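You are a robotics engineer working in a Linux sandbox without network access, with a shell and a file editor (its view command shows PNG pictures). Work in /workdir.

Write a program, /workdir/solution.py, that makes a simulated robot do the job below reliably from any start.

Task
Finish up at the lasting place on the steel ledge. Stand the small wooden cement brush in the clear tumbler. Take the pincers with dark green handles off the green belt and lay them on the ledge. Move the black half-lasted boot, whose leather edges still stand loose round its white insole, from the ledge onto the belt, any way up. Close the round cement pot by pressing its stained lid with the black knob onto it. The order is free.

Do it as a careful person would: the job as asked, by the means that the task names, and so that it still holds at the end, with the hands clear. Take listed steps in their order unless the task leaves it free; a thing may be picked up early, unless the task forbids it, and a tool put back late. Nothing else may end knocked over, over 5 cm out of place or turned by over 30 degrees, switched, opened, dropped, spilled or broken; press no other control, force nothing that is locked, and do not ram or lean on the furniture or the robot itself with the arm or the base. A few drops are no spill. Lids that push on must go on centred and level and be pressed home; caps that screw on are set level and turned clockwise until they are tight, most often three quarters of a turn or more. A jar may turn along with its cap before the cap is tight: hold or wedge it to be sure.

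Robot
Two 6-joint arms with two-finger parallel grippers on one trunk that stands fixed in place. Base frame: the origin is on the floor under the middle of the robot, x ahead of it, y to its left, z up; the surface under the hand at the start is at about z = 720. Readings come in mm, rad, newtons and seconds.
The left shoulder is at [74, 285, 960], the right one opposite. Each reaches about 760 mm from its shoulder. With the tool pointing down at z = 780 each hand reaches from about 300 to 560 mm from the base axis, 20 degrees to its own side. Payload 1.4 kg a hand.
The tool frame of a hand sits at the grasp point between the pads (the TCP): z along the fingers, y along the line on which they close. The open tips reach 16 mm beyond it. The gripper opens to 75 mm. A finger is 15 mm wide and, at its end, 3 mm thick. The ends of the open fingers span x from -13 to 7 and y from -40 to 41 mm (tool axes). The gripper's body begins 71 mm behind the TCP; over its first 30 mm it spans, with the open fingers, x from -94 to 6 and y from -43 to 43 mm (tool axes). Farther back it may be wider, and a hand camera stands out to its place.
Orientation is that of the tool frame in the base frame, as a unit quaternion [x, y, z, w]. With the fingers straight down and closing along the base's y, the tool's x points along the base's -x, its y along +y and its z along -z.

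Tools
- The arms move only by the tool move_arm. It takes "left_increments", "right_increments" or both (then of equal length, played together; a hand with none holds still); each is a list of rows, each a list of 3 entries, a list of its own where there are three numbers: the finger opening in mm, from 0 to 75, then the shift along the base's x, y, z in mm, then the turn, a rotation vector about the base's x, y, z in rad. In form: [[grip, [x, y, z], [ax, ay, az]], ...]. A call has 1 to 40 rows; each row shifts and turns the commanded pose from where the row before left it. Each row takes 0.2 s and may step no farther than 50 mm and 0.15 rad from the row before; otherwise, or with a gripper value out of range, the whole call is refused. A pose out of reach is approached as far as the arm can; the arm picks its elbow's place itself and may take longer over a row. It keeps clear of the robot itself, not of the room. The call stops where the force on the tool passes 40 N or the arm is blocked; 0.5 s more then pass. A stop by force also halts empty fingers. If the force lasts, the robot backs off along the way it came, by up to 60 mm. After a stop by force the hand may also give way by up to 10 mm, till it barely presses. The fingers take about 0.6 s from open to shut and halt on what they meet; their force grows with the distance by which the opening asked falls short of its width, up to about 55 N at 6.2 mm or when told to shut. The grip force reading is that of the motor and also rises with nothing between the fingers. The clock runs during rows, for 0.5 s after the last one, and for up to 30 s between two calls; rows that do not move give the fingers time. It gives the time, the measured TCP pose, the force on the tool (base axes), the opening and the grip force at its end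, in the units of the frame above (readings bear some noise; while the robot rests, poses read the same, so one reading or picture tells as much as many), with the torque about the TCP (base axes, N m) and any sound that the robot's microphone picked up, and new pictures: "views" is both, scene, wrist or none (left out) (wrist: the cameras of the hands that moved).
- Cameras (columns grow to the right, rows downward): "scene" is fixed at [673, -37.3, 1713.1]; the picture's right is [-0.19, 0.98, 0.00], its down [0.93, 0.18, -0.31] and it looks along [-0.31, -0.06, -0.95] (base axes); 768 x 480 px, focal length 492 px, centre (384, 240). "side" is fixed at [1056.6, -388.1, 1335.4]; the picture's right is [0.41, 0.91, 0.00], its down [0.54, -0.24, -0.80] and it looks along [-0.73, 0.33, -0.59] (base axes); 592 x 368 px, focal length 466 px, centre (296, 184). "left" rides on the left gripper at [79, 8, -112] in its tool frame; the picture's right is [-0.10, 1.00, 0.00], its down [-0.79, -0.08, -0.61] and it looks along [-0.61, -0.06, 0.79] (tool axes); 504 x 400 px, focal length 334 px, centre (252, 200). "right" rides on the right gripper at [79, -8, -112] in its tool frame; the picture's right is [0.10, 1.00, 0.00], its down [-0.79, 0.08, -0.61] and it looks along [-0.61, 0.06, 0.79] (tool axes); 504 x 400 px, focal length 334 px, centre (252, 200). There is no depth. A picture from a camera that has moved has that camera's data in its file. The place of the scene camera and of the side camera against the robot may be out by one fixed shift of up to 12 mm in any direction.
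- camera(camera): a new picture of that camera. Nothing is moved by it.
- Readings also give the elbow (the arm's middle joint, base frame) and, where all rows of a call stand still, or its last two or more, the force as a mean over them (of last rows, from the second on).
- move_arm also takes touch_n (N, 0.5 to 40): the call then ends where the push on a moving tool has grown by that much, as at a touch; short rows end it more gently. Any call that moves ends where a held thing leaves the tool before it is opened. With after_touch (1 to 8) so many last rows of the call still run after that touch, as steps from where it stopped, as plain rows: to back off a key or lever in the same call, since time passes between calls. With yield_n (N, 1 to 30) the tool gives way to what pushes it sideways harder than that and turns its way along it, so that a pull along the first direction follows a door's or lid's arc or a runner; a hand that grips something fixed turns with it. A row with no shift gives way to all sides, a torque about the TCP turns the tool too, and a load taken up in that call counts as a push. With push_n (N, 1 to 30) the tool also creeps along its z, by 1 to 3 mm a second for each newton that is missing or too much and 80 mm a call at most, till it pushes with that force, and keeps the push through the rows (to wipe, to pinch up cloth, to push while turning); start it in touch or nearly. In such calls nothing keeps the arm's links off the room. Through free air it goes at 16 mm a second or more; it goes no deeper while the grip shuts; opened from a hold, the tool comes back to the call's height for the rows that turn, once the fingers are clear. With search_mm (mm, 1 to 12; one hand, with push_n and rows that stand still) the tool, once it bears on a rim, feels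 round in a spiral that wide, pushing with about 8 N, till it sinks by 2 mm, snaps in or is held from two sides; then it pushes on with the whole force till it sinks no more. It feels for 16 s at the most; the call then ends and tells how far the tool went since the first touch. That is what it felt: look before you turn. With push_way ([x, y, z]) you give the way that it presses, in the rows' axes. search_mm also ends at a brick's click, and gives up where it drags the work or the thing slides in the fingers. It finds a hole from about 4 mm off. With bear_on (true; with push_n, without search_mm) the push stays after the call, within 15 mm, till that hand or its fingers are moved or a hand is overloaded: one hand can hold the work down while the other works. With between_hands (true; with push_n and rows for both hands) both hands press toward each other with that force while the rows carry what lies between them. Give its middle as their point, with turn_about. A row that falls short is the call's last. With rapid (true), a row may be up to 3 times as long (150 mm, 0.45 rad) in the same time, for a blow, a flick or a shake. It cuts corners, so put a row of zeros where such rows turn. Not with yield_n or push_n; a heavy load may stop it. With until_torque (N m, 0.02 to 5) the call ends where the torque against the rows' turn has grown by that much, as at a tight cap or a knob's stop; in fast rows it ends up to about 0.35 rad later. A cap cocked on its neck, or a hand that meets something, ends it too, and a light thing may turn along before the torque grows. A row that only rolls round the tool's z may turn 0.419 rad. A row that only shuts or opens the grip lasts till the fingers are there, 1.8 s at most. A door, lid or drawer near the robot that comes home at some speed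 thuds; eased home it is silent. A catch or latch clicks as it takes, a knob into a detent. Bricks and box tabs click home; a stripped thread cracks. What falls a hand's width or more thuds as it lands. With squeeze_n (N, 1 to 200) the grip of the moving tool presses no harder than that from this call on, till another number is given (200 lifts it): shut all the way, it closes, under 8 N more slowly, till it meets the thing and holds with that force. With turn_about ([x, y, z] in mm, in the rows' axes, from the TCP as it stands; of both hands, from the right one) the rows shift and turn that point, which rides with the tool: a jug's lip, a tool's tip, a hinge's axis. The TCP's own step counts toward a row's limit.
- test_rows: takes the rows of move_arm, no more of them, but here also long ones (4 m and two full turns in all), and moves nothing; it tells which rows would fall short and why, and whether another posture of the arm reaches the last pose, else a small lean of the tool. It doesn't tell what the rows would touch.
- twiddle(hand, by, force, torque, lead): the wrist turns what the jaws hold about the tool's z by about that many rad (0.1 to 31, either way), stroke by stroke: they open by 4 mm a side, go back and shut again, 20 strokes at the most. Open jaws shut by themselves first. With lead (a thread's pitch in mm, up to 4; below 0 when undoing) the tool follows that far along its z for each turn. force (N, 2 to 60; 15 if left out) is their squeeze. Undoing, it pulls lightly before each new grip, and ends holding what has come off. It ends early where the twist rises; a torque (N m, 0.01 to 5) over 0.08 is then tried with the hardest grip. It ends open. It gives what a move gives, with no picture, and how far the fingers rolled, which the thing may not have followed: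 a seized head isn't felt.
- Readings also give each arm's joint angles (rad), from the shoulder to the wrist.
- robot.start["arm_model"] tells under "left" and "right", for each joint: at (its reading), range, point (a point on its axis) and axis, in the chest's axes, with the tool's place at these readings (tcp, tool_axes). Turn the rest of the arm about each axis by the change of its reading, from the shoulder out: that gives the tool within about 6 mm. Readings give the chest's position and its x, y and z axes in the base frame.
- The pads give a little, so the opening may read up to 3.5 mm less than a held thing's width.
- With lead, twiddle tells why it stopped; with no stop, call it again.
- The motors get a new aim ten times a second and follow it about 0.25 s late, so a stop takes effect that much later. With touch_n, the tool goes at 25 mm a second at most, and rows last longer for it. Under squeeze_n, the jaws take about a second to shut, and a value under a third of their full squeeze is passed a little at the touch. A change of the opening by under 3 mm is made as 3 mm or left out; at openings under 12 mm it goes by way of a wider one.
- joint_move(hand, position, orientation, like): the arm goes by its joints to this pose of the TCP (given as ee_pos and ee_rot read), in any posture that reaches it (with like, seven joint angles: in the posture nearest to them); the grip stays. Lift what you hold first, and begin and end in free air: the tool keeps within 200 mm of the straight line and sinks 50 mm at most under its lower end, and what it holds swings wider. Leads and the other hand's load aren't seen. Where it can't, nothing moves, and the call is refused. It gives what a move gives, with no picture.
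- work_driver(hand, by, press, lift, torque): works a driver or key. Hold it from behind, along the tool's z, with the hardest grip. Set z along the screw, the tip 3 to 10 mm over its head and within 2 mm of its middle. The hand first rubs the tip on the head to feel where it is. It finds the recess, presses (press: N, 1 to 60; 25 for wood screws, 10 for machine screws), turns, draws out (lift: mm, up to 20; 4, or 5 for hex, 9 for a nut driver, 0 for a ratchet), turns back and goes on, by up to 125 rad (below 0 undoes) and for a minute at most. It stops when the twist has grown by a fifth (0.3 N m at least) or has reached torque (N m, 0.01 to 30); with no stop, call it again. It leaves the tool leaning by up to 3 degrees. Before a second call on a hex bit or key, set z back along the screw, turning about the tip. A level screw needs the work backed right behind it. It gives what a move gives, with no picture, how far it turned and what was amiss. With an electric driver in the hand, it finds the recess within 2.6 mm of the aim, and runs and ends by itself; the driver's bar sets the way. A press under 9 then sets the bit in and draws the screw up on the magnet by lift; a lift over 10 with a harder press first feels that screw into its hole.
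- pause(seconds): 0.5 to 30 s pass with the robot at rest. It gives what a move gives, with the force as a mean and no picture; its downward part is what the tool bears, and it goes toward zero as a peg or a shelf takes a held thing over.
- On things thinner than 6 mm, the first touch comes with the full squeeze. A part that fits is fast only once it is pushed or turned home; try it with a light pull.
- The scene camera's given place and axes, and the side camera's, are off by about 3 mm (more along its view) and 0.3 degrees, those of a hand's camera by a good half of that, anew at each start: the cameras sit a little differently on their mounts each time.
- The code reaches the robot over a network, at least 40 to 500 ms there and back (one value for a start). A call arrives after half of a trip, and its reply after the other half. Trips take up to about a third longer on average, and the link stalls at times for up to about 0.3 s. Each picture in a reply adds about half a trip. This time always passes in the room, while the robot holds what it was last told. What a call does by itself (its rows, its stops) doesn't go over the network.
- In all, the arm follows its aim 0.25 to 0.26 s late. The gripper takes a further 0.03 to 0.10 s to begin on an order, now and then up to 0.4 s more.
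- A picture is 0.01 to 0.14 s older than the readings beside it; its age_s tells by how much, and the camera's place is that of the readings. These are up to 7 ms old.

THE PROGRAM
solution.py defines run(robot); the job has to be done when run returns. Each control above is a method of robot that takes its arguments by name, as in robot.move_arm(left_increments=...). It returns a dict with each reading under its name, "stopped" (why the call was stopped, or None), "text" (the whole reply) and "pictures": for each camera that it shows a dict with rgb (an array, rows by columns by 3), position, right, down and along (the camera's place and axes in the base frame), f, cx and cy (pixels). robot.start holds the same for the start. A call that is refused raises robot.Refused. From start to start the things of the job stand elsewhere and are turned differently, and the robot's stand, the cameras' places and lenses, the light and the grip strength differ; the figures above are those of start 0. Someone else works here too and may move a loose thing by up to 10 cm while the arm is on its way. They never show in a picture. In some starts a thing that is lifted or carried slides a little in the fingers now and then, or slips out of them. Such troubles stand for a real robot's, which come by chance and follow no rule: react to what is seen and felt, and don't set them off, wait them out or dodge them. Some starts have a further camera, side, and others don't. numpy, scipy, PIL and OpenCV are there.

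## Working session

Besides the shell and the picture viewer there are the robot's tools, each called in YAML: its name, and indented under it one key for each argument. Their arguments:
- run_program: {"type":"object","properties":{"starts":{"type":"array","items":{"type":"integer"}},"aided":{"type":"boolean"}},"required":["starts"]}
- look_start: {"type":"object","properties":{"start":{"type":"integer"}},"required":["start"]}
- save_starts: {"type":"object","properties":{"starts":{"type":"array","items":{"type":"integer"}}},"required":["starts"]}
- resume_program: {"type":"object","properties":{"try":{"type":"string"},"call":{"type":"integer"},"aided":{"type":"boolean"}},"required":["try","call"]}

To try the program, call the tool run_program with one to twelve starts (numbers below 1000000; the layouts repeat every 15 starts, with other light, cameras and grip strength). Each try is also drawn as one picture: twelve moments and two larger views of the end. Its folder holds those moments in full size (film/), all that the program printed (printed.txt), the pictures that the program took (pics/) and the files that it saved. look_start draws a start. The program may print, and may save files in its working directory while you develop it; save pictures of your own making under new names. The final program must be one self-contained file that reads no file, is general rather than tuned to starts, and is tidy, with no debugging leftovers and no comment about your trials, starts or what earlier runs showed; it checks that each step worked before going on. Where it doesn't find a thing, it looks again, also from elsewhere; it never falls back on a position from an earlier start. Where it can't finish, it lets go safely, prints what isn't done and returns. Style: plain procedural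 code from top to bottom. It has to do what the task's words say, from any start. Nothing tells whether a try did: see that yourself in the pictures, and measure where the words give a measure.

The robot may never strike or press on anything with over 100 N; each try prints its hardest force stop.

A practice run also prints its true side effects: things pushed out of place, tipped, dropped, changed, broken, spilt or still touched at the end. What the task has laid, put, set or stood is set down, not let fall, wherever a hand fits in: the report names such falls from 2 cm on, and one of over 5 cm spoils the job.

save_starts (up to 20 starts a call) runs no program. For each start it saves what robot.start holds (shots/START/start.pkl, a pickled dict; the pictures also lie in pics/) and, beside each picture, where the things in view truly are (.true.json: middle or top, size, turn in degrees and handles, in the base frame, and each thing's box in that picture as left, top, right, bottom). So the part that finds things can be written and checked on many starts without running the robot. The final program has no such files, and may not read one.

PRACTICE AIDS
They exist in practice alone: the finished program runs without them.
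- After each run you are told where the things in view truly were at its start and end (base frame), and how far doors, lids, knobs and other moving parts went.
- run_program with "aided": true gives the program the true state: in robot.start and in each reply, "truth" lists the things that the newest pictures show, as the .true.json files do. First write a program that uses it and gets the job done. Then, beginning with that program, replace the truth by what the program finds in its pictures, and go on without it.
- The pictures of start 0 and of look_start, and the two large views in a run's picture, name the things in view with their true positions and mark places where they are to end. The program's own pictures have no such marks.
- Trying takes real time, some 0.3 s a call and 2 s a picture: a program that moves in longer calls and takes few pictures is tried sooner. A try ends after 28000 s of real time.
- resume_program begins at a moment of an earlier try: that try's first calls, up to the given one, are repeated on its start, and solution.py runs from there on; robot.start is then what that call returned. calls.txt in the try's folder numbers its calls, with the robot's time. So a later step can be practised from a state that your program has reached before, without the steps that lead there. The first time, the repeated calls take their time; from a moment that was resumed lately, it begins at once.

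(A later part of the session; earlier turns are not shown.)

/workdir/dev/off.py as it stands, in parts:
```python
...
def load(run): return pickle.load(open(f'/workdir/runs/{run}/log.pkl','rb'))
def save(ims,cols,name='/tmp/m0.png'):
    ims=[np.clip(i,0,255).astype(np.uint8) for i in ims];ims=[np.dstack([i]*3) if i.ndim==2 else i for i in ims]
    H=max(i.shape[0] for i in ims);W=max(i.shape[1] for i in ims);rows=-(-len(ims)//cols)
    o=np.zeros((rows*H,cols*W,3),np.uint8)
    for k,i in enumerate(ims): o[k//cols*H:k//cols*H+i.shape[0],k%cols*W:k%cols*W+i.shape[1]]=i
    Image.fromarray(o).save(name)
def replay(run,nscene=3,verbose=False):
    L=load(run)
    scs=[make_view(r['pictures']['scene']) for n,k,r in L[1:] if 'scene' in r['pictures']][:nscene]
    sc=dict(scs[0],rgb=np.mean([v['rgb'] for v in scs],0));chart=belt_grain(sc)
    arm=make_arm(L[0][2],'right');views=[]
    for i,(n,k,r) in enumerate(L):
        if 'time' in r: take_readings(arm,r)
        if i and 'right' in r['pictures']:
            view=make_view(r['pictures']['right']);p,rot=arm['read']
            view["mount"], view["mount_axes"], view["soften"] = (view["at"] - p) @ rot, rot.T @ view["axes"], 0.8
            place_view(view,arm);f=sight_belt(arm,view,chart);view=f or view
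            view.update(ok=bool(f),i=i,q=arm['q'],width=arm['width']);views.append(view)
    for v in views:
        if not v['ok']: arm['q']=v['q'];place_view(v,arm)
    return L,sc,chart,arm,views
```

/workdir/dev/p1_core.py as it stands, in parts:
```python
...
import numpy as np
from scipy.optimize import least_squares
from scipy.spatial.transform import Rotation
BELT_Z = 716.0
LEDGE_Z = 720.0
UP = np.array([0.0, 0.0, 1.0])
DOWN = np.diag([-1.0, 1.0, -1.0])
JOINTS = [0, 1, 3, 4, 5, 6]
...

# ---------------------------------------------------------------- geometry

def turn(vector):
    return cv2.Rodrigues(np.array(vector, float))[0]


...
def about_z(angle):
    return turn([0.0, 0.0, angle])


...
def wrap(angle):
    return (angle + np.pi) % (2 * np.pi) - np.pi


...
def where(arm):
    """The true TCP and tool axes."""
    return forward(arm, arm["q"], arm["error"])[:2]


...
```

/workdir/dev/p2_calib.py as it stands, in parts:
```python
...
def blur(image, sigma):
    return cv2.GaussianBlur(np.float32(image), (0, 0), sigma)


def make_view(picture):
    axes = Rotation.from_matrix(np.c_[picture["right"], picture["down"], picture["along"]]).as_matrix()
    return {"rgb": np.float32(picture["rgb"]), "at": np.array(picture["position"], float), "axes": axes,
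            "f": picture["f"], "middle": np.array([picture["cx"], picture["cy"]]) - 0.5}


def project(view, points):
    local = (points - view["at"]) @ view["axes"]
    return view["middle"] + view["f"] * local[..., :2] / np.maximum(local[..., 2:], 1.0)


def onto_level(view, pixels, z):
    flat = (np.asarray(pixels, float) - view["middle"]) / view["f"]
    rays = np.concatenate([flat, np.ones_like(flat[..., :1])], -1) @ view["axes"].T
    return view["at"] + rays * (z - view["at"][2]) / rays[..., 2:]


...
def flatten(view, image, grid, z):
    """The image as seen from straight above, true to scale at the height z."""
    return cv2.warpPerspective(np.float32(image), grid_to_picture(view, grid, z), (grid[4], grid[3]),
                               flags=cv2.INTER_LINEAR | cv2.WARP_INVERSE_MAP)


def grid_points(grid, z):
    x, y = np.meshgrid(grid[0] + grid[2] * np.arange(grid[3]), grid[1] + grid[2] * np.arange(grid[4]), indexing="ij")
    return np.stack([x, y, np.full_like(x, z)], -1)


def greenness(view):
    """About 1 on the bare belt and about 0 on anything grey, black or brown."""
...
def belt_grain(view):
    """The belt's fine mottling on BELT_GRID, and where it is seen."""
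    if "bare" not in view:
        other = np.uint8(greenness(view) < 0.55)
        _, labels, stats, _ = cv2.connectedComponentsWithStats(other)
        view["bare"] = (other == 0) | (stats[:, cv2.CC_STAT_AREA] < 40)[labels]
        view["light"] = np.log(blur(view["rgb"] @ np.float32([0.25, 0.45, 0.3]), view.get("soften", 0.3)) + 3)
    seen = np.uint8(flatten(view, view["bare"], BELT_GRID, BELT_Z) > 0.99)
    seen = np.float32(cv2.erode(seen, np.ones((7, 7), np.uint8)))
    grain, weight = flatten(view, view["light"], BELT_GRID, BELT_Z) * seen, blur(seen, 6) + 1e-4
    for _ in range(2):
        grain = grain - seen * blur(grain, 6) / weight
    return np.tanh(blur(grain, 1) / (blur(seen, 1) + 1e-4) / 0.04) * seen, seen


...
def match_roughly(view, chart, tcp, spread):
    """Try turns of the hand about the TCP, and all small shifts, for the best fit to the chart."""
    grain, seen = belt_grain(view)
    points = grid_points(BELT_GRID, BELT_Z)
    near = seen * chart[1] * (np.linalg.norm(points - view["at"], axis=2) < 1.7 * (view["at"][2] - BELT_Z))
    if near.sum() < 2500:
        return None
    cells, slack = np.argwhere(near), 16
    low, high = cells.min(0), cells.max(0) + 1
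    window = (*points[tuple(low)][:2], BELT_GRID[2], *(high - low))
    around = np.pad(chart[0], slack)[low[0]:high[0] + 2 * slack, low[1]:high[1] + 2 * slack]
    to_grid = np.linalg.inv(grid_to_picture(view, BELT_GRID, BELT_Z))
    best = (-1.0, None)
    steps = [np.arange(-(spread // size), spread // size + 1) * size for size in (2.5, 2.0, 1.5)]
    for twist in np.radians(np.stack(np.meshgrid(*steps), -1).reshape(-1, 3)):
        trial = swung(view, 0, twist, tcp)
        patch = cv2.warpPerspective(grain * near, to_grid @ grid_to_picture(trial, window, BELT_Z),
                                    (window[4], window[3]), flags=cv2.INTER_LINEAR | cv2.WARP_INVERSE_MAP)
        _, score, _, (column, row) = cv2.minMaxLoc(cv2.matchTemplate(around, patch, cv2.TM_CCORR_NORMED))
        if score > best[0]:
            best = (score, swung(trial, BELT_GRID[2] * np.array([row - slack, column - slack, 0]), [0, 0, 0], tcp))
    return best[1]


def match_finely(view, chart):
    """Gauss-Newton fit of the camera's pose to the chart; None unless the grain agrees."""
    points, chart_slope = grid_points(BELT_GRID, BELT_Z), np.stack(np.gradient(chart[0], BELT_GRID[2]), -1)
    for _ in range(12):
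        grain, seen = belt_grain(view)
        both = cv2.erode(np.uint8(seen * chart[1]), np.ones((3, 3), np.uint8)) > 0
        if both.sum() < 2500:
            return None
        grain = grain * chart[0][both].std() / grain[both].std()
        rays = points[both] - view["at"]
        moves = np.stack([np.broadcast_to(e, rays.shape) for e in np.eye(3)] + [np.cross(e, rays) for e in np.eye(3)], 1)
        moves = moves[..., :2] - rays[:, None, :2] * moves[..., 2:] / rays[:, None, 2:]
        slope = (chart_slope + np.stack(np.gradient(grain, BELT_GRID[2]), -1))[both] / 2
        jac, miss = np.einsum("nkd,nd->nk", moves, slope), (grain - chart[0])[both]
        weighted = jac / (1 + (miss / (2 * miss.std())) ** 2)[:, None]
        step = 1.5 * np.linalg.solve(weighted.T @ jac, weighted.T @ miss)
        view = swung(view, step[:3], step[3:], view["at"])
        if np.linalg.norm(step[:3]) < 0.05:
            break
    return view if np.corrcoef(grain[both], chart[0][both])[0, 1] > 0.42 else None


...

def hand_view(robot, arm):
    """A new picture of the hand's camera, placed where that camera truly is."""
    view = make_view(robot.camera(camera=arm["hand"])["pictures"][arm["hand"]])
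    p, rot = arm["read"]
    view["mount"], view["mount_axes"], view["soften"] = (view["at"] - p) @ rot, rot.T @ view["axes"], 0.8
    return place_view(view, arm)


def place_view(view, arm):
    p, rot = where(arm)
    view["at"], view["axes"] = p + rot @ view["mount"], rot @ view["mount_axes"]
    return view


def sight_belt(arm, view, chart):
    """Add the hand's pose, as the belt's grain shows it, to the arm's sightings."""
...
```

```bash
cd /workdir/dev
sed -i 's/if near.sum() < 2500:/if near.sum() < 3500:/; s/if both.sum() < 2500:/if both.sum() < 6000:/' p2_calib.py
cat > mkdata.py <<'E'
exec(open('/workdir/dev/off.py').read())
D={}
for run in ['010_start6','010_start9','010_start12','010_start13','010_start17','006_start0','007_start0','008_start0','004_start3','004_start5','003_start1','003_start2']:
    L,sc,chart,arm,views=replay(run)
    T={}
    for n,k,r in L[:7]:
        for t in r.get('truth') or []: T[t['name']]=t
    for v in views:
        arm['q']=v['q'];place_view(v,arm);v['tool']=where(arm)
        v['truth']={t['name']:t for t in L[v['i']][2].get('truth') or []}
        for k in('green','bare','light'): v.pop(k,None)
        v['rgb']=v['rgb'].astype(np.uint8)
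    for k in('green','bare','light'): sc.pop(k,None)
    D[run]=dict(scene=sc,views=views,T=T,arm=arm)
pickle.dump(D,open('/tmp/data.pkl','wb'))
E
python mkdata.py; cat >> off.py <<'E'
def data():
    D=pickle.load(open('/tmp/data.pkl','rb'))
    for d in D.values():
        for v in d['views']: v['rgb']=np.float32(v['rgb'])
    return D
def small(im,f): return cv2.resize(np.float32(im),None,fx=f,fy=f,interpolation=cv2.INTER_AREA)
E
cat > /tmp/v.py <<'E'
exec(open('/workdir/dev/off.py').read())
D=data()
save([flatten(d['scene'],d['scene']['rgb'],(170,-600,2,290,460),760) for d in list(D.values())[:6]+list(D.values())[8:11]],3)
V=D['010_start9']['views'];print([v['i'] for v in V]);V2=D['010_start6']['views']
save([small(v['rgb'],.6) for v in [V[k] for k in(-11,-10,-8,-5,-2)]+[V2[k] for k in(-10,-9,-7,-4,-1)]],5,'/tmp/m1.png')
E
python /tmp/v.py
```

```text
[10, 13, 16, 19, 22, 25, 28, 31, 34, 37, 40, 43, 47, 50, 54, 57, 61, 64, 67, 70, 73, 76]
```

View /tmp/m0.png

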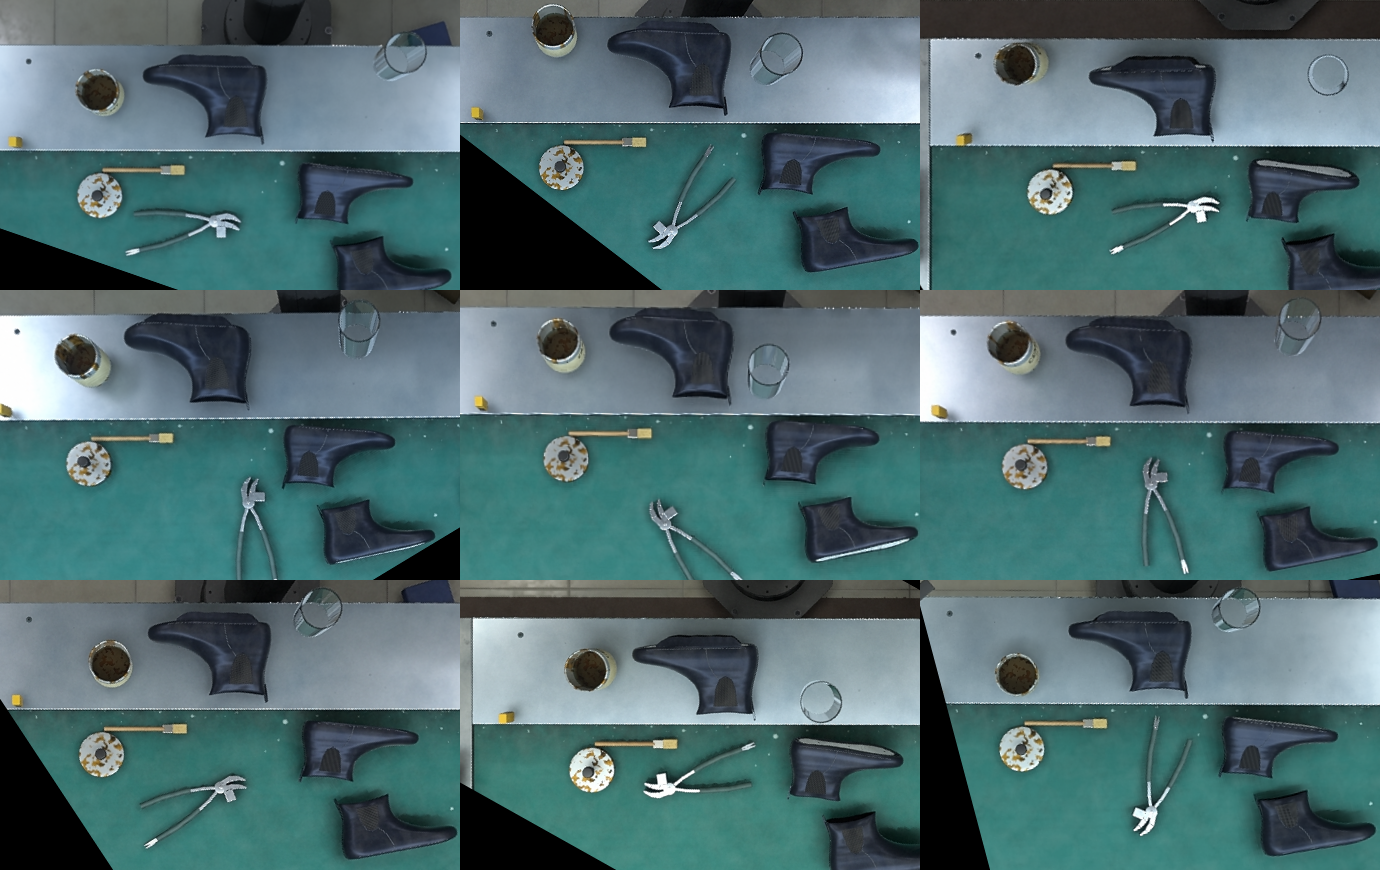

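View /tmp/m1.png

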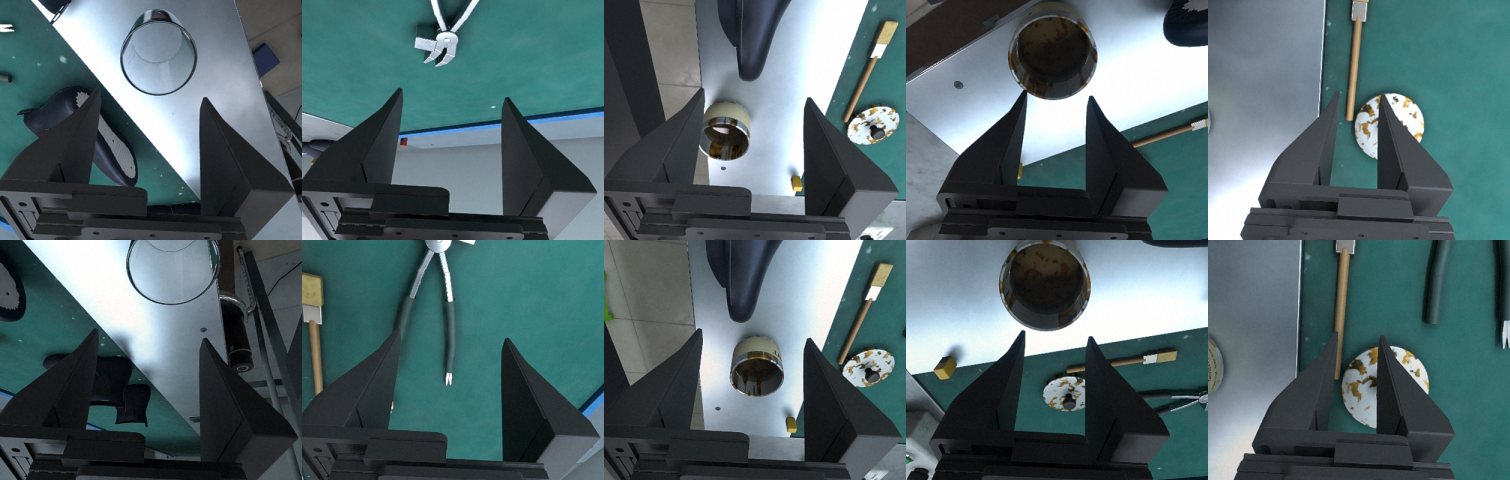

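```bash
cd /workdir/dev; cat > /tmp/v.py <<'E'
exec(open('/workdir/dev/off.py').read())
D=data();ims=[]
g=lambda run,i:[v for v in D[run]['views'] if v['i']==i][0]
for v,(r0,c0) in((g('007_start0',42),(0,130)),(g('010_start9',64),(0,120)),(D['010_start13']['views'][-5],(0,120))):
    ims.append(cv2.resize(255*(v['rgb'][r0:r0+190,c0:c0+250]/255)**.7,None,fx=2,fy=2,interpolation=cv2.INTER_CUBIC))
save(ims,3)
L=load('010_start13')
for i,(n,k,r) in enumerate(L):
    for t in r.get('truth') or []:
        if t['name']=='lasting pincers' and r.get('pictures'): print(i,t['centre'][:2],[int(x) for x in (r.get('right_ee_pos') or L[i-1][2].get('right_ee_pos') or [])],end='; ')
E
python /tmp/v.py
```

```text
0 [652.0, -115.0] [288, -270, 1011]; 4 [652.0, -115.0] [197, -558, 980]; 5 [652.0, -115.0] []; 6 [652.0, -115.0] []; 10 [652.0, -115.0] [418, -329, 932]; 13 [652.0, -115.0] [467, -212, 907]; 16 [652.0, -115.0] [435, -429, 883]; 19 [652.0, -115.0] [428, -288, 901]; 22 [652.0, -115.0] [595, -338, 884]; 25 [652.0, -115.0] [554, -342, 825]; 28 [652.0, -115.0] [586, -306, 884]; 31 [652.0, -115.0] [603, -305, 878]; 34 [652.0, -115.0] [522, -66, 899]; 37 [652.0, -115.0] [385, 34, 921]; 40 [652.0, -115.0] [397, -104, 905]; 43 [652.0, -115.0] [261, 104, 907]; 47 [652.0, -115.0] [651, -121, 837]; 50 [652.0, -115.0] [653, -119, 793]; 54 [690.0, -161.0] [273, -313, 903]; 57 [690.0, -161.0] [273, -313, 856]; 61 [690.0, -161.0] [305, -445, 905]; 64 [690.0, -161.0] [307, -446, 858]; 67 [690.0, -161.0] [506, -452, 869]; 70 [690.0, -161.0] [506, -452, 808]; 73 [690.0, -161.0] [455, -409, 847]; 76 [690.0, -161.0] [459, -412, 799]; 
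```

View /tmp/m0.png

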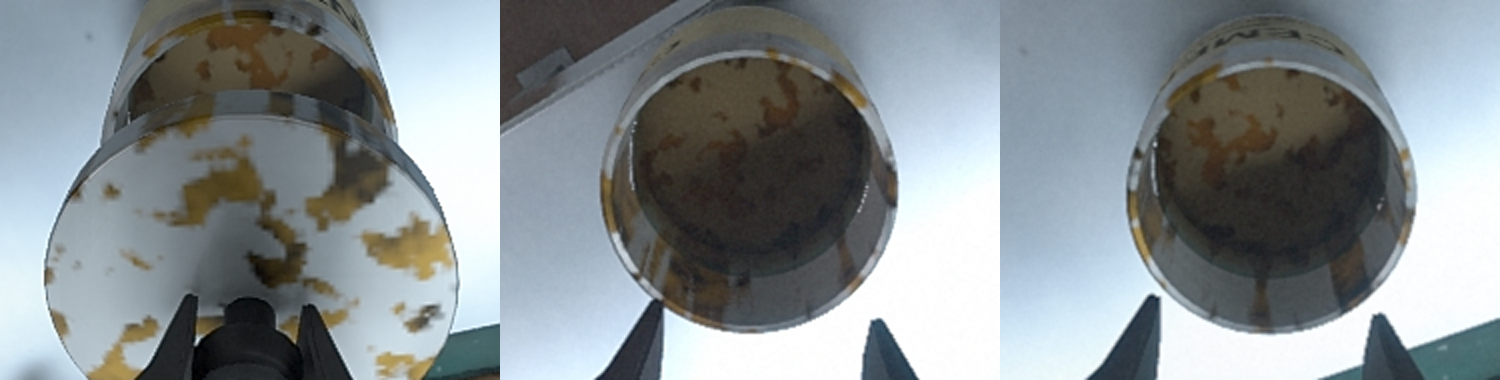

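```bash
cd /workdir/dev
cat > p3_see.py <<'E'


# ---------------------------------------------------------------- finding things

def find_ledge_edge(view):
    """The line x = a * y + b on which the ledge meets the belt, as (a, b)."""
    grid = (250.0, -500.0, 1.0, 350, 800)
    green = cv2.blur(flatten(view, greenness(view), grid, LEDGE_Z), (25, 3))
    rise = green[8:] - green[:-8] - 2 * np.maximum.accumulate(green[:-8] > 0.7)
    x, y = grid[0] + 4 + rise.argmax(0), grid[1] + np.arange(grid[4])
    keep = np.abs(x - np.median(x)) < 25
    for bound in (8, 3, 3):
        edge = np.polyfit(y[keep], x[keep], 1)
        keep = np.abs(x - np.polyval(edge, y)) < bound
    return edge


def past_edge(edge, points):
    """How far points lie out on the belt; below 0 on the ledge."""
    return points[..., 0] - np.polyval(edge, points[..., 1])


def floor_at(edge, points):
    return np.where(past_edge(edge, points) > 0, BELT_Z, LEDGE_Z)


def evidence(view, edge):
    """Picture-sized maps, from 1 (is such stuff) to -1 (is not); 0 where the picture cannot tell."""
    if "evidence" not in view:
        rgb, green = blur(view["rgb"], 0.6) + 6, greenness(view)
        rays = pixel_rays(view)
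        across = past_edge(edge, view["at"] + rays * (LEDGE_Z - view["at"][2]) / np.minimum(rays[..., 2:], -0.1))
        belt, ledge = view["clear"] & (across > 4), view["clear"] & (across < -4) & (across > 6 - LEDGE_WIDTH)
        level = np.median(rgb[..., 1][green > 0.8]) if (green > 0.8).sum() > 200 else 90.0
        span = int(30 * view["f"] / (view["at"][2] - LEDGE_Z))
        around = cv2.morphologyEx(rgb[..., 1], cv2.MORPH_CLOSE, np.ones((span, span), np.uint8))
        black = np.clip((0.95 - rgb[..., 1] / level) / 0.25, 0, 1) * (1 - green)
        solid = np.where(belt, 1 - green, np.maximum(black, np.clip((0.88 - rgb[..., 1] / around) / 0.25, 0, 1)))
        wood = np.clip((np.log(rgb[..., 0] / rgb[..., 2]) + 0.05) / 0.35, 0, 1) * (rgb[..., 0] > 0.6 * level)
        view["evidence"] = {"solid": (2 * solid - 1) * (belt | ledge), "steel": (2 * solid - 1) * belt,
                            "black": (2 * black - 1) * (belt | ledge), "wood": (2 * wood - 1) * view["clear"],
                            "clutter": -solid * (belt | ledge)}
    return view["evidence"]


def draw_shape(shape, yaw, cell):
    """Masks of a shape's kinds of stuff, and of the strip round it, on a grid centred on its origin."""
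    half = int((max(np.linalg.norm(points, axis=1).max() for _, _, points in shape) + 16) / cell)
    masks = {}
    for stuff, width, points in shape:
        mask = masks.setdefault(stuff, np.zeros((6 * half + 3,) * 2, np.uint8))
        corners = np.int32(np.round((np.array(points) @ about_z(yaw)[:2, :2].T)[:, ::-1] * 3 / cell + 3 * half + 1))
        if width:
            cv2.polylines(mask, [corners], False, 1, int(round(3 * width / cell)))
        else:
            cv2.fillPoly(mask, [corners], 1)
    gap = cv2.distanceTransform(1 - np.max(list(masks.values()), 0), cv2.DIST_L2, 3) * cell / 3
    masks["clutter"] = (gap > 4) & (gap < 10)
    return {stuff: cv2.resize(np.float32(mask), (2 * half + 1,) * 2, interpolation=cv2.INTER_AREA)
            for stuff, mask in masks.items()}


def match_shape(view, edge, shape, near, radius, yaws, cell):
    """The best fit of a shape within radius of a point and at its height, as (score, place, yaw)."""
    slack, maps, best = int(radius / cell), None, (-1.0, near, 0.0)
    for yaw in yaws:
        masks = draw_shape(shape, yaw, cell)
        stencil = np.dstack(list(masks.values()))
        if maps is None:
            half = slack + len(stencil) // 2
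            grid = (near[0] - half * cell, near[1] - half * cell, cell, 2 * half + 1, 2 * half + 1)
            maps = np.dstack([flatten(view, evidence(view, edge)[stuff], grid, near[2]) for stuff in masks])
        scores = cv2.matchTemplate(maps, stencil, cv2.TM_CCORR) / stencil[..., :-1].sum()
        _, score, _, (column, row) = cv2.minMaxLoc(scores)
        if score > best[0]:
            best = (score, near + cell * np.array([row - slack, column - slack, 0]), yaw)
    return best


def find_flat(view, edge, name, near, radius, yaw=0.0, swing=np.pi, shapes=None):
    """Find the brush, the pincers or the boot where it lies."""
    near = np.array([near[0], near[1], floor_at(edge, near) + MIDDLE_HEIGHT[name]])
    yaws = yaw + np.linspace(-swing, swing, 2 * int(swing / 0.09) + 1)
    fits = [(*match_shape(view, edge, shape, near, radius, yaws, 3.0), shape) for shape in shapes or SHAPES[name]]
    _, at, yaw, shape = max(fits, key=lambda fit: fit[0])
    at[2] = floor_at(edge, at) + MIDDLE_HEIGHT[name]
    score, at, yaw = match_shape(view, edge, shape, at, 7, yaw + np.linspace(-1, 1, 9) * min(swing, 0.06), 1.0)
    return {"score": score, "at": at, "yaw": wrap(yaw), "shape": shape}


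def sample(image, pixels):
    return cv2.remap(np.float32(image), np.float32(pixels), None, cv2.INTER_LINEAR)


def circle(count):
    angles = np.arange(count) * 2 * np.pi / count
    return np.c_[np.cos(angles), np.sin(angles), np.zeros(count)]


def ring_normals(view, centre, spokes, radius):
    """Pixels of a ring, and its outward normals in the picture."""
    pixels = project(view, centre + radius * spokes)
    along = np.roll(pixels, -1, 0) - np.roll(pixels, 1, 0)
    normals = along[:, ::-1] * [1, -1] / (np.linalg.norm(along, axis=1, keepdims=True) + 1e-9)
    return pixels, normals * np.sign(np.sum(normals * (pixels - pixels.mean(0))))


def find_round(view, edge, name, near, radius, z, admit=None):
    """Find the level ring of the lid, the pot or the tumbler at the height z, by its edge and what it encloses."""
    size, cell = RING_RADIUS[name], 1.5
    slack, half = int(radius / cell), int(size / cell) + 3
    grid = (near[0] - (slack + half) * cell, near[1] - (slack + half) * cell, cell, *[2 * (slack + half) + 1] * 2)
    seen = cv2.erode(np.uint8(flatten(view, view["clear"], grid, z) > 0.99), np.ones((5, 5), np.uint8))
    slope_x, slope_y = np.gradient(flatten(view, np.log(blur(view["rgb"], view["soften"]) + 25), grid, z), axis=(0, 1))
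    grain = np.dstack([(slope_x ** 2 - slope_y ** 2).mean(2), 2 * (slope_x * slope_y).mean(2)])
    grain = blur(grain, 0.7) * (seen / (blur((slope_x ** 2 + slope_y ** 2).mean(2), 0.7) + 0.001))[..., None]
    x, y = np.mgrid[-half:half + 1, -half:half + 1] * cell
    distance, angle = np.hypot(x, y), np.arctan2(y, x)
    ring, inside = np.exp(-((distance - size) / 1.2) ** 2), (distance < size - 6) / np.sum(distance < size - 6)
    stencil = np.dstack([np.cos(2 * angle), np.sin(2 * angle)]) * (ring / ring.sum())[..., None]
    scores = cv2.matchTemplate(np.float32(grain), np.float32(stencil), cv2.TM_CCORR)
    for stuff, (least, most) in ENCLOSED[name].items():
        stuff_map, seen_map = flatten(view, evidence(view, edge)[stuff] > 0, grid, z), np.float32(seen)
        share = [cv2.matchTemplate(image, np.float32(inside), cv2.TM_CCORR) for image in (stuff_map * seen, seen_map)]
        share = share[0] / (share[1] + 0.01)
        scores -= 4 * np.clip(np.maximum(least - share, share - most), 0, 0.1)
    places = grid_points(grid, z)[half:-half, half:-half]
    if admit:
        scores[~admit(places)] = -1
    best = np.unravel_index(scores.argmax(), scores.shape)
    return {"score": scores[best], "at": places[best], "yaw": 0.0}


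def fit_ring(view, centre, axes, edges, free):
    """Refine a ring's pose. edges: (radius, 1 where brighter outside or 0 for any edge); free: x y z and two leans."""
    spokes, free = circle(120), np.array(free, bool)

    def pose(values):
        change = np.zeros(5)
        change[free] = values
        return centre + change[:3], turn([change[3] / 40, change[4] / 40, 0]) @ axes

    def weakness(values):
        middle, rot = pose(values)
        total = 0.0
        for radius, sign in edges:
            pixels, normals = ring_normals(view, middle, spokes @ rot.T, radius)
            step = (sample(image, [pixels + normals]) - sample(image, [pixels - normals]))[0]
            strength = step.mean(1) if sign else np.sqrt((step ** 2).mean(1))
            total -= np.mean(np.tanh(strength / 0.35) * sample(clear, [pixels])[0])
        return total

    clear, values = cv2.erode(np.uint8(view["clear"]), np.ones((7, 7), np.uint8), borderValue=0), np.zeros(free.sum())
    for sigma in (2.5, 1.5, 0.8):
        image = np.log(blur(view["rgb"], sigma) + 25)
        simplex = values + sigma * 0.6 * np.vstack([np.zeros(len(values)), np.eye(len(values))])
        fit = minimize(weakness, values, method="Nelder-Mead",
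                       options={"initial_simplex": simplex, "xatol": 0.03, "fatol": 1e-4})
        values = fit.x
    return (*pose(values), -fit.fun)
E
python - <<'E'
import re
s=open('/workdir/dev/p1_core.py').read()
s=s.replace("from scipy.optimize import least_squares","from scipy.optimize import least_squares, minimize")
s=s.replace("LEDGE_Z = 720.0\n","LEDGE_Z = 720.0\nLEDGE_WIDTH = 223.0\n")
s=s.replace('''

# ---------------------------------------------------------------- geometry
''','''
# Outlines from above, in mm: (stuff, stroke width or 0 for a polygon, points).
# The brush's x runs to its bristles, the boot's to its toe, the pincers' from their balance point to their jaws.
BRUSH = [("wood", 0, [(-85, -4.5), (37, -4.5), (37, 4.5), (-85, 4.5)]),
         ("steel", 0, [(37, -8), (57, -8), (57, 8), (37, 8)]),
         ("wood", 0, [(57, -9), (85, -9), (85, 9), (57, 9)])]
BOOT = [("black", 0, [(43, 0), (36, -12), (0, -17), (-198, -17), (-200, 10), (-187, 70), (-188, 120), (-79, 120),
                      (-85, 85), (-80, 60), (-65, 45), (-40, 30), (-10, 20), (30, 13)])]


def pincers_shape(spread, flip):
    """The pincers with their handles spread by an angle; flip -1 turns them over."""
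    parts = [("steel", 6, 1, [(-10, -5), (-55, -15)]), ("solid", 10, 1, [(-60, -16), (-108, -22), (-162, -21)]),
             ("steel", 9, 1, [(-168, -21), (-184, -20)]),
             ("steel", 6, -1, [(-10, 5), (-55, 15)]), ("solid", 10, -1, [(-60, 16), (-106, 21), (-158, 21)]),
             ("steel", 22, 0, [(0, 0), (24, 0)]), ("steel", 14, 0, [(28, -4), (47, -18)]),
             ("steel", 0, 0, [(0, -12), (19, -15), (16, -38), (-4, -35)])]
    shape = []
    for stuff, width, side, points in parts:
        c, s = np.cos(side * spread / 2), np.sin(side * spread / 2)
        shape.append((stuff, width, np.array(points) @ [[c, s], [-s, c]] * [1, flip] + [62, 0]))
    return shape


SHAPES = {"brush": [BRUSH], "boot": [BOOT],
          "pincers": [pincers_shape(spread, flip) for spread in (0.0, 0.23) for flip in (1, -1)]}
MIDDLE_HEIGHT = {"brush": 4.5, "pincers": 10.0, "boot": 40.0}
RING_RADIUS = {"lid": 45.5, "pot": 41.0, "tumbler": 38.5}
# The least and the most of a ring's inside that each kind of stuff may cover.
ENCLOSED = {"lid": {"wood": (0.1, 0.7), "black": (0.0, 0.4)}, "pot": {"black": (0.4, 1.0)},
            "tumbler": {"wood": (0.0, 0.15)}}


# ---------------------------------------------------------------- geometry
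''')
open('/workdir/dev/p1_core.py','w').write(s)
s=open('/workdir/dev/p2_calib.py').read()
s=s.replace('''            "f": picture["f"], "middle": np.array([picture["cx"], picture["cy"]]) - 0.5}''','''            "f": picture["f"], "middle": np.array([picture["cx"], picture["cy"]]) - 0.5,
            "clear": np.ones(picture["rgb"].shape[:2], bool), "soften": 0.3}''')
s=s.replace('view.get("soften", 0.3)','view["soften"]')
s=s.replace('''def onto_level(view, pixels, z):
    flat = (np.asarray(pixels, float) - view["middle"]) / view["f"]
    rays = np.concatenate([flat, np.ones_like(flat[..., :1])], -1) @ view["axes"].T
    return view["at"] + rays * (z - view["at"][2]) / rays[..., 2:]
''','''def pixel_rays(view):
    rows, columns = np.indices(view["clear"].shape)
    flat = (np.dstack([columns, rows]) - view["middle"]) / view["f"]
    return np.dstack([flat, np.ones(rows.shape)]) @ view["axes"].T
''')
s=s.replace('''def hand_view(robot, arm):
    """A new picture of the hand's camera, placed where that camera truly is."""
    view = make_view(robot.camera(camera=arm["hand"])["pictures"][arm["hand"]])
    p, rot = arm["read"]
    view["mount"], view["mount_axes"], view["soften"] = (view["at"] - p) @ rot, rot.T @ view["axes"], 0.8
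    return place_view(view, arm)
''','''def hide(view, points):
    """Mark what lies behind the hull of these points as not seen."""
    hull = cv2.convexHull(np.int32(project(view, points)))
    view["clear"] = cv2.fillConvexPoly(np.uint8(view["clear"]), hull, 0) > 0


def hand_view(robot, arm):
    """A new picture of the hand's camera, placed where that camera truly is, with the gripper marked."""
    view = make_view(robot.camera(camera=arm["hand"])["pictures"][arm["hand"]])
    p, rot = arm["read"]
    view["mount"], view["mount_axes"], view["soften"] = (view["at"] - p) @ rot, rot.T @ view["axes"], 0.8
    finger = np.array([(4, -2, 18), (4, 6, 18), (-15, -2, 18), (7, -2, -66), (7, 32, -66), (7, 30, -45), (-55, -2, -66)])
    for side in (1, -1):
        hide(view, p + ((finger + [0, arm["width"] / 2, 0]) * [1, side, 1]) @ rot.T)
    view["clear"][290:] = False
    return place_view(view, arm)
''')
open('/workdir/dev/p2_calib.py','w').write(s)
s=open('/workdir/dev/off.py').read()
s=s.replace('''            view=make_view(r['pictures']['right']);p,rot=arm['read']
            view["mount"], view["mount_axes"], view["soften"] = (view["at"] - p) @ rot, rot.T @ view["axes"], 0.8
            place_view(view,arm);f=sight_belt(arm,view,chart);view=f or view
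''','''            view=hand_view(type('R',(),{'camera':staticmethod(lambda camera:r)}),arm)
            f=sight_belt(arm,view,chart)
''')
open('/workdir/dev/off.py','w').write(s)
E
python mkdata.py; cat > /tmp/v.py <<'E'
exec(open('/workdir/dev/off.py').read())
D=data();ims=[]
for run,d in D.items():
    v=d['scene'];e=find_ledge_edge(v);T=d['T'];t0=time.time();mid=np.array([500.,-150,720]);o=''
    F={}
    F['lid']=find_round(v,e,'lid',mid,520,730)
    off=F['lid']['at'][:2]-T['cement pot lid']['centre'][:2]
    onl=lambda P:(past_edge(e,P)<-20)&(past_edge(e,P)>20-LEDGE_WIDTH)
    F['pot']=find_round(v,e,'pot',mid,520,782,onl)
    F['tumbler']=find_round(v,e,'tumbler',mid,520,812,lambda P:onl(P)&(np.linalg.norm((P-F['pot']['at'])[...,:2],axis=-1)>60))
    for n in('brush','pincers'): F[n]=find_flat(v,e,n,mid,400)
    F['boot']=find_flat(v,e,'boot',np.array([300.,-250,0]),140)
    for n,tn in(('lid','cement pot lid'),('pot','cement pot'),('tumbler','tumbler'),('brush','cement brush'),('pincers','lasting pincers'),('boot','half-lasted boot')):
        f=F[n];t=T[tn];dd=f['at'][:2]-off-t['centre'][:2]
        if n=='pincers': dd=(about_z(-np.radians(t['yaw']))[:2,:2]@dd)
        o+=f" | {f['score']:.2f} {dd[0]:.0f},{dd[1]:.0f}"+(f" {np.degrees(wrap(f['yaw']-np.radians(t['yaw']))):.0f}" if 'shape' in f else '')
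    print(run[-7:],f"{e[0]:.3f} {e[1]-off[0]-T['cement pot lid']['centre'][0]+510:.0f}",o,f'{time.time()-t0:.1f}s')
E
python /tmp/v.py
```

```text
_start6 0.002 420  | 0.82 0,0 | 0.74 -3,-2 | 0.78 0,0 | 0.47 -0,-0 90 | 0.08 422,-133 -5 | 0.79 -62,-80 -0 4.1s
_start9 -0.000 418  | 0.78 0,0 | 0.75 16,7 | 0.87 -2,4 | 0.50 -2,1 90 | 0.16 -6,-3 7 | 0.78 -60,-78 -1 4.1s
start12 0.002 420  | 0.82 0,0 | 0.74 -2,-3 | 0.84 4,2 | 0.38 1,-1 90 | 0.26 -7,-6 6 | 0.84 -57,-79 2 4.1s
start13 -0.006 414  | 0.80 0,0 | 0.76 -2,-6 | 0.69 -6,-4 | 0.36 -3,-4 91 | 0.16 -1,-2 7 | 0.76 -59,-80 -0 4.2s
start17 0.002 419  | 0.74 0,0 | 0.72 -4,-2 | 0.80 -2,2 | 0.51 -2,-1 90 | 0.19 -5,-4 6 | 0.78 -90,-75 -2 4.4s
_start0 0.003 419  | 0.76 0,0 | 0.74 0,-1 | 0.77 -0,5 | 0.52 -2,0 90 | 0.21 -4,-5 7 | 0.79 -92,-72 -2 4.5s
_start0 0.003 419  | 0.76 0,0 | 0.74 0,-1 | 0.77 -0,5 | 0.52 -2,0 90 | 0.21 -4,-5 7 | 0.79 -92,-72 -2 4.5s
_start0 0.003 419  | 0.76 0,0 | 0.74 0,-1 | 0.77 -0,5 | 0.52 -2,0 90 | 0.21 -4,-5 7 | 0.79 -92,-72 -2 4.6s
_start3 0.000 418  | 0.81 0,0 | 0.85 9,3 | 0.76 -2,2 | 0.55 -2,0 90 | 0.24 -5,-3 6 | 0.81 -61,-80 -0 4.6s
_start5 0.003 420  | 0.84 0,0 | 0.76 -2,-2 | 0.85 -2,0 | 0.52 1,-0 90 | 0.26 -5,-3 7 | 0.85 -59,-78 1 4.5s
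_start1 0.003 420  | 0.82 0,0 | 0.72 -2,-0 | 0.78 2,2 | 0.48 0,0 89 | 0.17 -4,-4 6 | 0.82 -59,-80 1 4.5s
_start2 -0.005 417  | 0.77 0,0 | 0.76 -2,0 | 0.87 -4,0 | 0.58 -2,0 91 | 0.26 -5,-6 6 | 0.80 -60,-80 -1 4.6s
```

```bash
cd /workdir/dev; ls; cp /tmp/v.py t_scene.py; cat > /tmp/v.py <<'E'
exec(open('/workdir/dev/off.py').read())
D=data();ims=[]
for run in('010_start6','007_start0'):
    v=D[run]['scene'];e=find_ledge_edge(v);ev=evidence(v,e);g=(170,-520,1.5,400,400)
    ims+=[flatten(v,np.dstack([ev['solid'],ev['black'],ev['wood']])*127+127,g,726)]
    G=v['rgb'][...,1];gr=greenness(v);print(np.median(G[gr>.8]))
v=D['010_start6']['views'];v=[x for x in v if x['i']==47][0];e=find_ledge_edge(D['010_start6']['scene']);ev=evidence(v,e)
ims.append(np.dstack([ev['solid'],ev['black'],ev['wood']])*127*.7+127*.7+v['rgb']*.5*(~v['clear'])[...,None])
save(ims,3)
E
python /tmp/v.py
```

```text
base.py
dbg.py
exp1.py
exp2.py
exp3.py
exp4.py
exp5.py
exp6.py
exp7.py
exp8.py
kin.py
mkdata.py
off.py
p1_core.py
p2_calib.py
p3_see.py
reg.py
vis0.py
119.0
121.666664
```

View /tmp/m0.png

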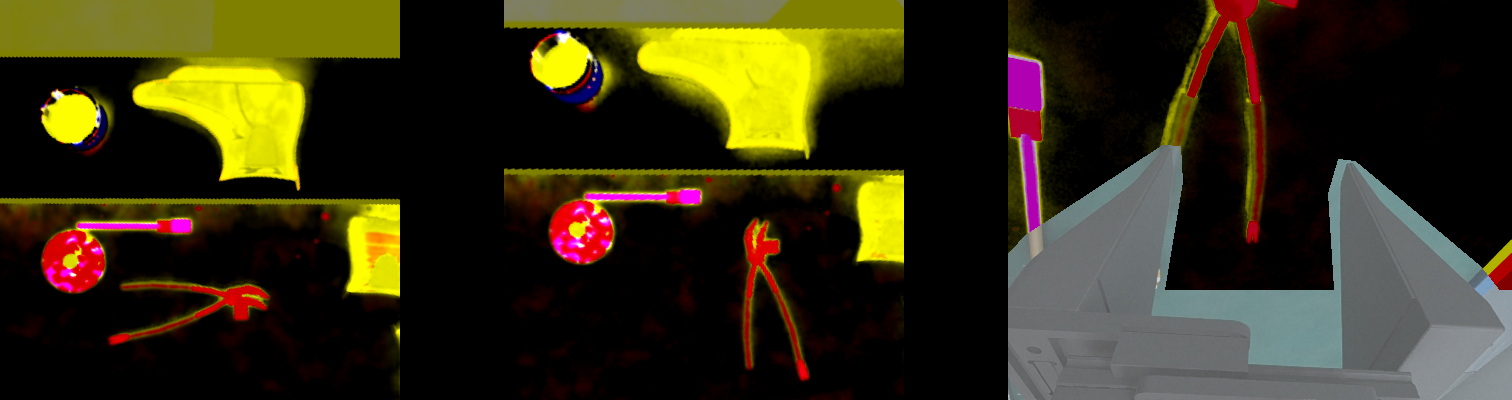

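```bash
cd /workdir/dev; cat > /tmp/v.py <<'E'
exec(open('/workdir/dev/off.py').read())
D=data();pc=lambda a:np.percentile(a,[10,50,90]).round(2).tolist() if len(a)>30 else None
for run,d in D.items():
    if run[:3] in('007','008'): continue
    sc=d['scene'];e=find_ledge_edge(sc);T=d['T'];off=np.r_[find_round(sc,e,'lid',np.array([500.,-350,720]),150,730)['at'][:2]-T['cement pot lid']['centre'][:2],0];d['off']=off
    at=np.array(T['half-lasted boot']['centre'])+off+[-60,-79,5];m=draw_shape(BOOT,-np.pi/2,2.0);h=len(m['black'])//2;g=(at[0]-2*h,at[1]-2*h,2.0,2*h+1,2*h+1)
    pot=np.array(T['cement pot']['centre'])+off;gp=(pot[0]-35,pot[1]-35,1.,71,71);disc=np.hypot(*np.mgrid[-35:36,-35:36])<35
    hv=[v for v in d['views'] if np.linalg.norm(v['tool'][0][:2]-at[:2])<40][:1];pv=[v for v in d['views'] if np.linalg.norm(v['tool'][0][:2]-pot[:2])<40][:1]
    o=run[-7:]
    for v in[sc]+hv+pv:
        G=blur(v['rgb'],.6)[...,1]+6;gr=greenness(v);lev=np.median(G[gr>.8]) if (gr>.8).sum()>200 else 90
        if not any(v is x for x in pv):
            f=flatten(v,G/lev,g,760);ok=flatten(v,np.abs(evidence(v,e)['black'])>0,g,760)>.99
            o+=f" | {lev:.0f} in {pc(f[(m['black']>.9)&ok])} out {pc(f[(m['clutter']>.9)&ok&(grid_points(g,0)[...,0]>at[0])])}"
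        if not any(v is x for x in hv): o+=f" pot {pc(flatten(v,G/lev,gp,782)[disc])}"
    print(o)
E
python /tmp/v.py
```

```text
_start6 | 125 in [0.33, 0.45, 0.62] out [0.86, 0.91, 1.07] pot [0.28, 0.36, 0.66] | 106 in [0.4, 0.52, 0.75] out [0.89, 1.42, 1.56] pot [0.27, 0.37, 0.63]
_start9 | 125 in [0.31, 0.41, 0.56] out [0.68, 0.83, 0.95] pot [0.25, 0.33, 0.69] | 125 in [0.38, 0.51, 0.71] out [1.13, 1.44, 1.54] pot [0.23, 0.29, 0.54]
start12 | 127 in [0.32, 0.48, 0.65] out [0.59, 1.15, 1.51] pot [0.23, 0.28, 0.5] | 89 in [0.33, 0.57, 0.81] out [0.48, 0.8, 1.8] pot [0.24, 0.32, 0.62]
start13 | 134 in [0.29, 0.39, 0.53] out [0.61, 0.76, 0.91] pot [0.29, 0.36, 0.65] | 100 in [0.35, 0.53, 0.76] out [0.49, 1.49, 1.63] pot [0.25, 0.34, 0.62]
start17 | 137 in [0.3, 0.39, 0.53] out [0.56, 0.72, 0.83] pot [0.29, 0.35, 0.68] | 107 in [0.41, 0.56, 0.81] out [1.23, 1.57, 1.75] pot [0.28, 0.38, 0.64]
_start0 | 128 in [0.31, 0.4, 0.56] out [0.55, 0.78, 0.91] pot [0.27, 0.34, 0.75] pot [0.23, 0.31, 0.57]
_start3 | 132 in [0.31, 0.41, 0.57] out [0.75, 0.85, 0.94] pot [0.27, 0.34, 0.43] pot [0.0, 0.0, 0.52]
_start5 | 137 in [0.33, 0.49, 0.65] out [0.86, 1.18, 1.52] pot [0.25, 0.31, 0.53] pot [0.17, 0.31, 0.57]
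_start1 | 136 in [0.32, 0.44, 0.58] out [0.83, 0.94, 1.1] pot [0.28, 0.35, 0.45] pot [0.0, 0.31, 0.6]
_start2 | 120 in [0.3, 0.39, 0.55] out [0.61, 0.82, 0.95] pot [0.26, 0.34, 0.62]
```

```bash
cd /workdir/dev; python - <<'E'
s=open('p3_see.py').read()
old=s[s.index("        level = np.median(rgb[..., 1][green > 0.8])"):s.index("        wood = np.clip")]
new='''        light = rgb[..., 1]
        level = np.median(light[green > 0.8]) if (green > 0.8).sum() > 200 else 100.0
        shine = np.median(light[ledge]) if ledge.any() else level
        span = int(30 * view["f"] / (view["at"][2] - LEDGE_Z))
        around = cv2.morphologyEx(light, cv2.MORPH_CLOSE, np.ones((span, span), np.uint8))
        foreign = np.clip((0.85 - green) / 0.45, 0, 1)
        limit = np.where(belt, 0.85 * level, np.clip(0.55 * shine, 0.55 * level, 0.9 * level))
        black = np.clip(3.5 - 3 * light / limit, 0, 1) * foreign
        solid = np.where(belt, foreign, np.maximum(black, np.clip((0.9 - light / around) / 0.25, 0, 1)))
'''
s=s.replace(old,new)
s=s.replace("scores -= 4 * np.clip(np.maximum(least - share, share - most), 0, 0.1)","scores -= np.clip(3 * np.maximum(least - share, share - most), 0, 0.5)")
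open('p3_see.py','w').write(s)
s=open('p1_core.py').read()
s=s.replace('"pot": {"black": (0.4, 1.0)}','"pot": {"black": (0.75, 1.0)}')
open('p1_core.py','w').write(s)
E
python t_scene.py; cat > /tmp/v.py <<'E'
exec(open('/workdir/dev/off.py').read())
D=data();ims=[]
for run,i in(('010_start6',47),('010_start13',47),('010_start12',None)):
    d=D[run];e=find_ledge_edge(d['scene']);f=find_flat(d['scene'],e,'pincers',np.array([600.,-150,0]),150)
    v=d['scene'] if i is None else [x for x in d['views'] if x['i']==i][0]
    f=find_flat(v,e,'pincers',f['at'],20,f['yaw'],.15,[f['shape']]);print(f['score'])
    m=draw_shape(f['shape'],f['yaw'],.6);h=len(m['steel'])//2;g=(f['at'][0]-.6*h,f['at'][1]-.6*h,.6,2*h+1,2*h+1)
    im=flatten(v,v['rgb'],g,726);mm=np.uint8(m['steel']+m['solid']>.5);im[(mm-cv2.erode(mm,np.ones((3,3),np.uint8)))>0]=[255,0,0]
    im=cv2.warpAffine(im,cv2.getRotationMatrix2D((h,h),-np.degrees(f['yaw']),1),im.shape[1::-1]);ims.append(im[:,h-130:h+130])
save(ims,3)
E
python /tmp/v.py
```

```text
_start6 0.002 420  | 0.82 0,0 | 0.74 -3,-2 | 0.78 0,0 | 0.55 -0,-0 90 | 0.62 -6,-3 6 | 0.85 -62,-80 -0 4.2s
_start9 -0.000 418  | 0.78 0,0 | 0.64 2,-2 | 0.87 -2,4 | 0.60 -2,1 90 | 0.62 -6,-3 7 | 0.79 -60,-78 -1 4.1s
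start12 0.002 420  | 0.82 0,0 | 0.74 -2,-3 | 0.84 4,2 | 0.41 1,-1 90 | 0.63 -8,-6 6 | 0.74 -56,-79 2 4.2s
start13 -0.006 414  | 0.80 0,0 | 0.76 -2,-6 | 0.69 -6,-4 | 0.43 -3,-4 91 | 0.60 -1,-2 7 | 0.85 -92,-72 -2 4.3s
start17 0.002 419  | 0.74 0,0 | 0.72 -4,-2 | 0.80 -2,2 | 0.56 -2,-1 90 | 0.63 -5,-4 6 | 0.83 -56,-76 -1 4.3s
_start0 0.003 419  | 0.76 0,0 | 0.74 0,-1 | 0.77 -0,5 | 0.56 -2,0 90 | 0.68 -4,-5 7 | 0.86 -93,-68 -3 4.3s
_start0 0.003 419  | 0.76 0,0 | 0.74 0,-1 | 0.77 -0,5 | 0.57 -2,0 90 | 0.68 -4,-5 7 | 0.86 -93,-68 -3 4.2s
_start0 0.003 419  | 0.76 0,0 | 0.74 0,-1 | 0.77 -0,5 | 0.56 -2,0 90 | 0.68 -4,-5 7 | 0.86 -93,-68 -3 4.1s
_start3 0.000 418  | 0.81 0,0 | 0.85 9,3 | 0.76 -2,2 | 0.61 -2,0 90 | 0.66 -5,-3 6 | 0.76 -62,-80 -0 4.3s
_start5 0.003 420  | 0.84 0,0 | 0.76 -2,-2 | 0.85 -2,0 | 0.56 0,-0 90 | 0.63 -8,-4 7 | 0.82 -58,-78 2 4.3s
_start1 0.003 420  | 0.82 0,0 | 0.72 -2,-0 | 0.78 2,2 | 0.55 0,0 90 | 0.61 -7,-4 6 | 0.78 -60,-80 -0 4.3s
_start2 -0.005 417  | 0.77 0,0 | 0.76 -2,0 | 0.87 -4,0 | 0.66 -2,0 91 | 0.68 -5,-6 6 | 0.77 -62,-80 -1 4.3s
0.43998995423316956
0.2800951302051544
0.6342052817344666
```

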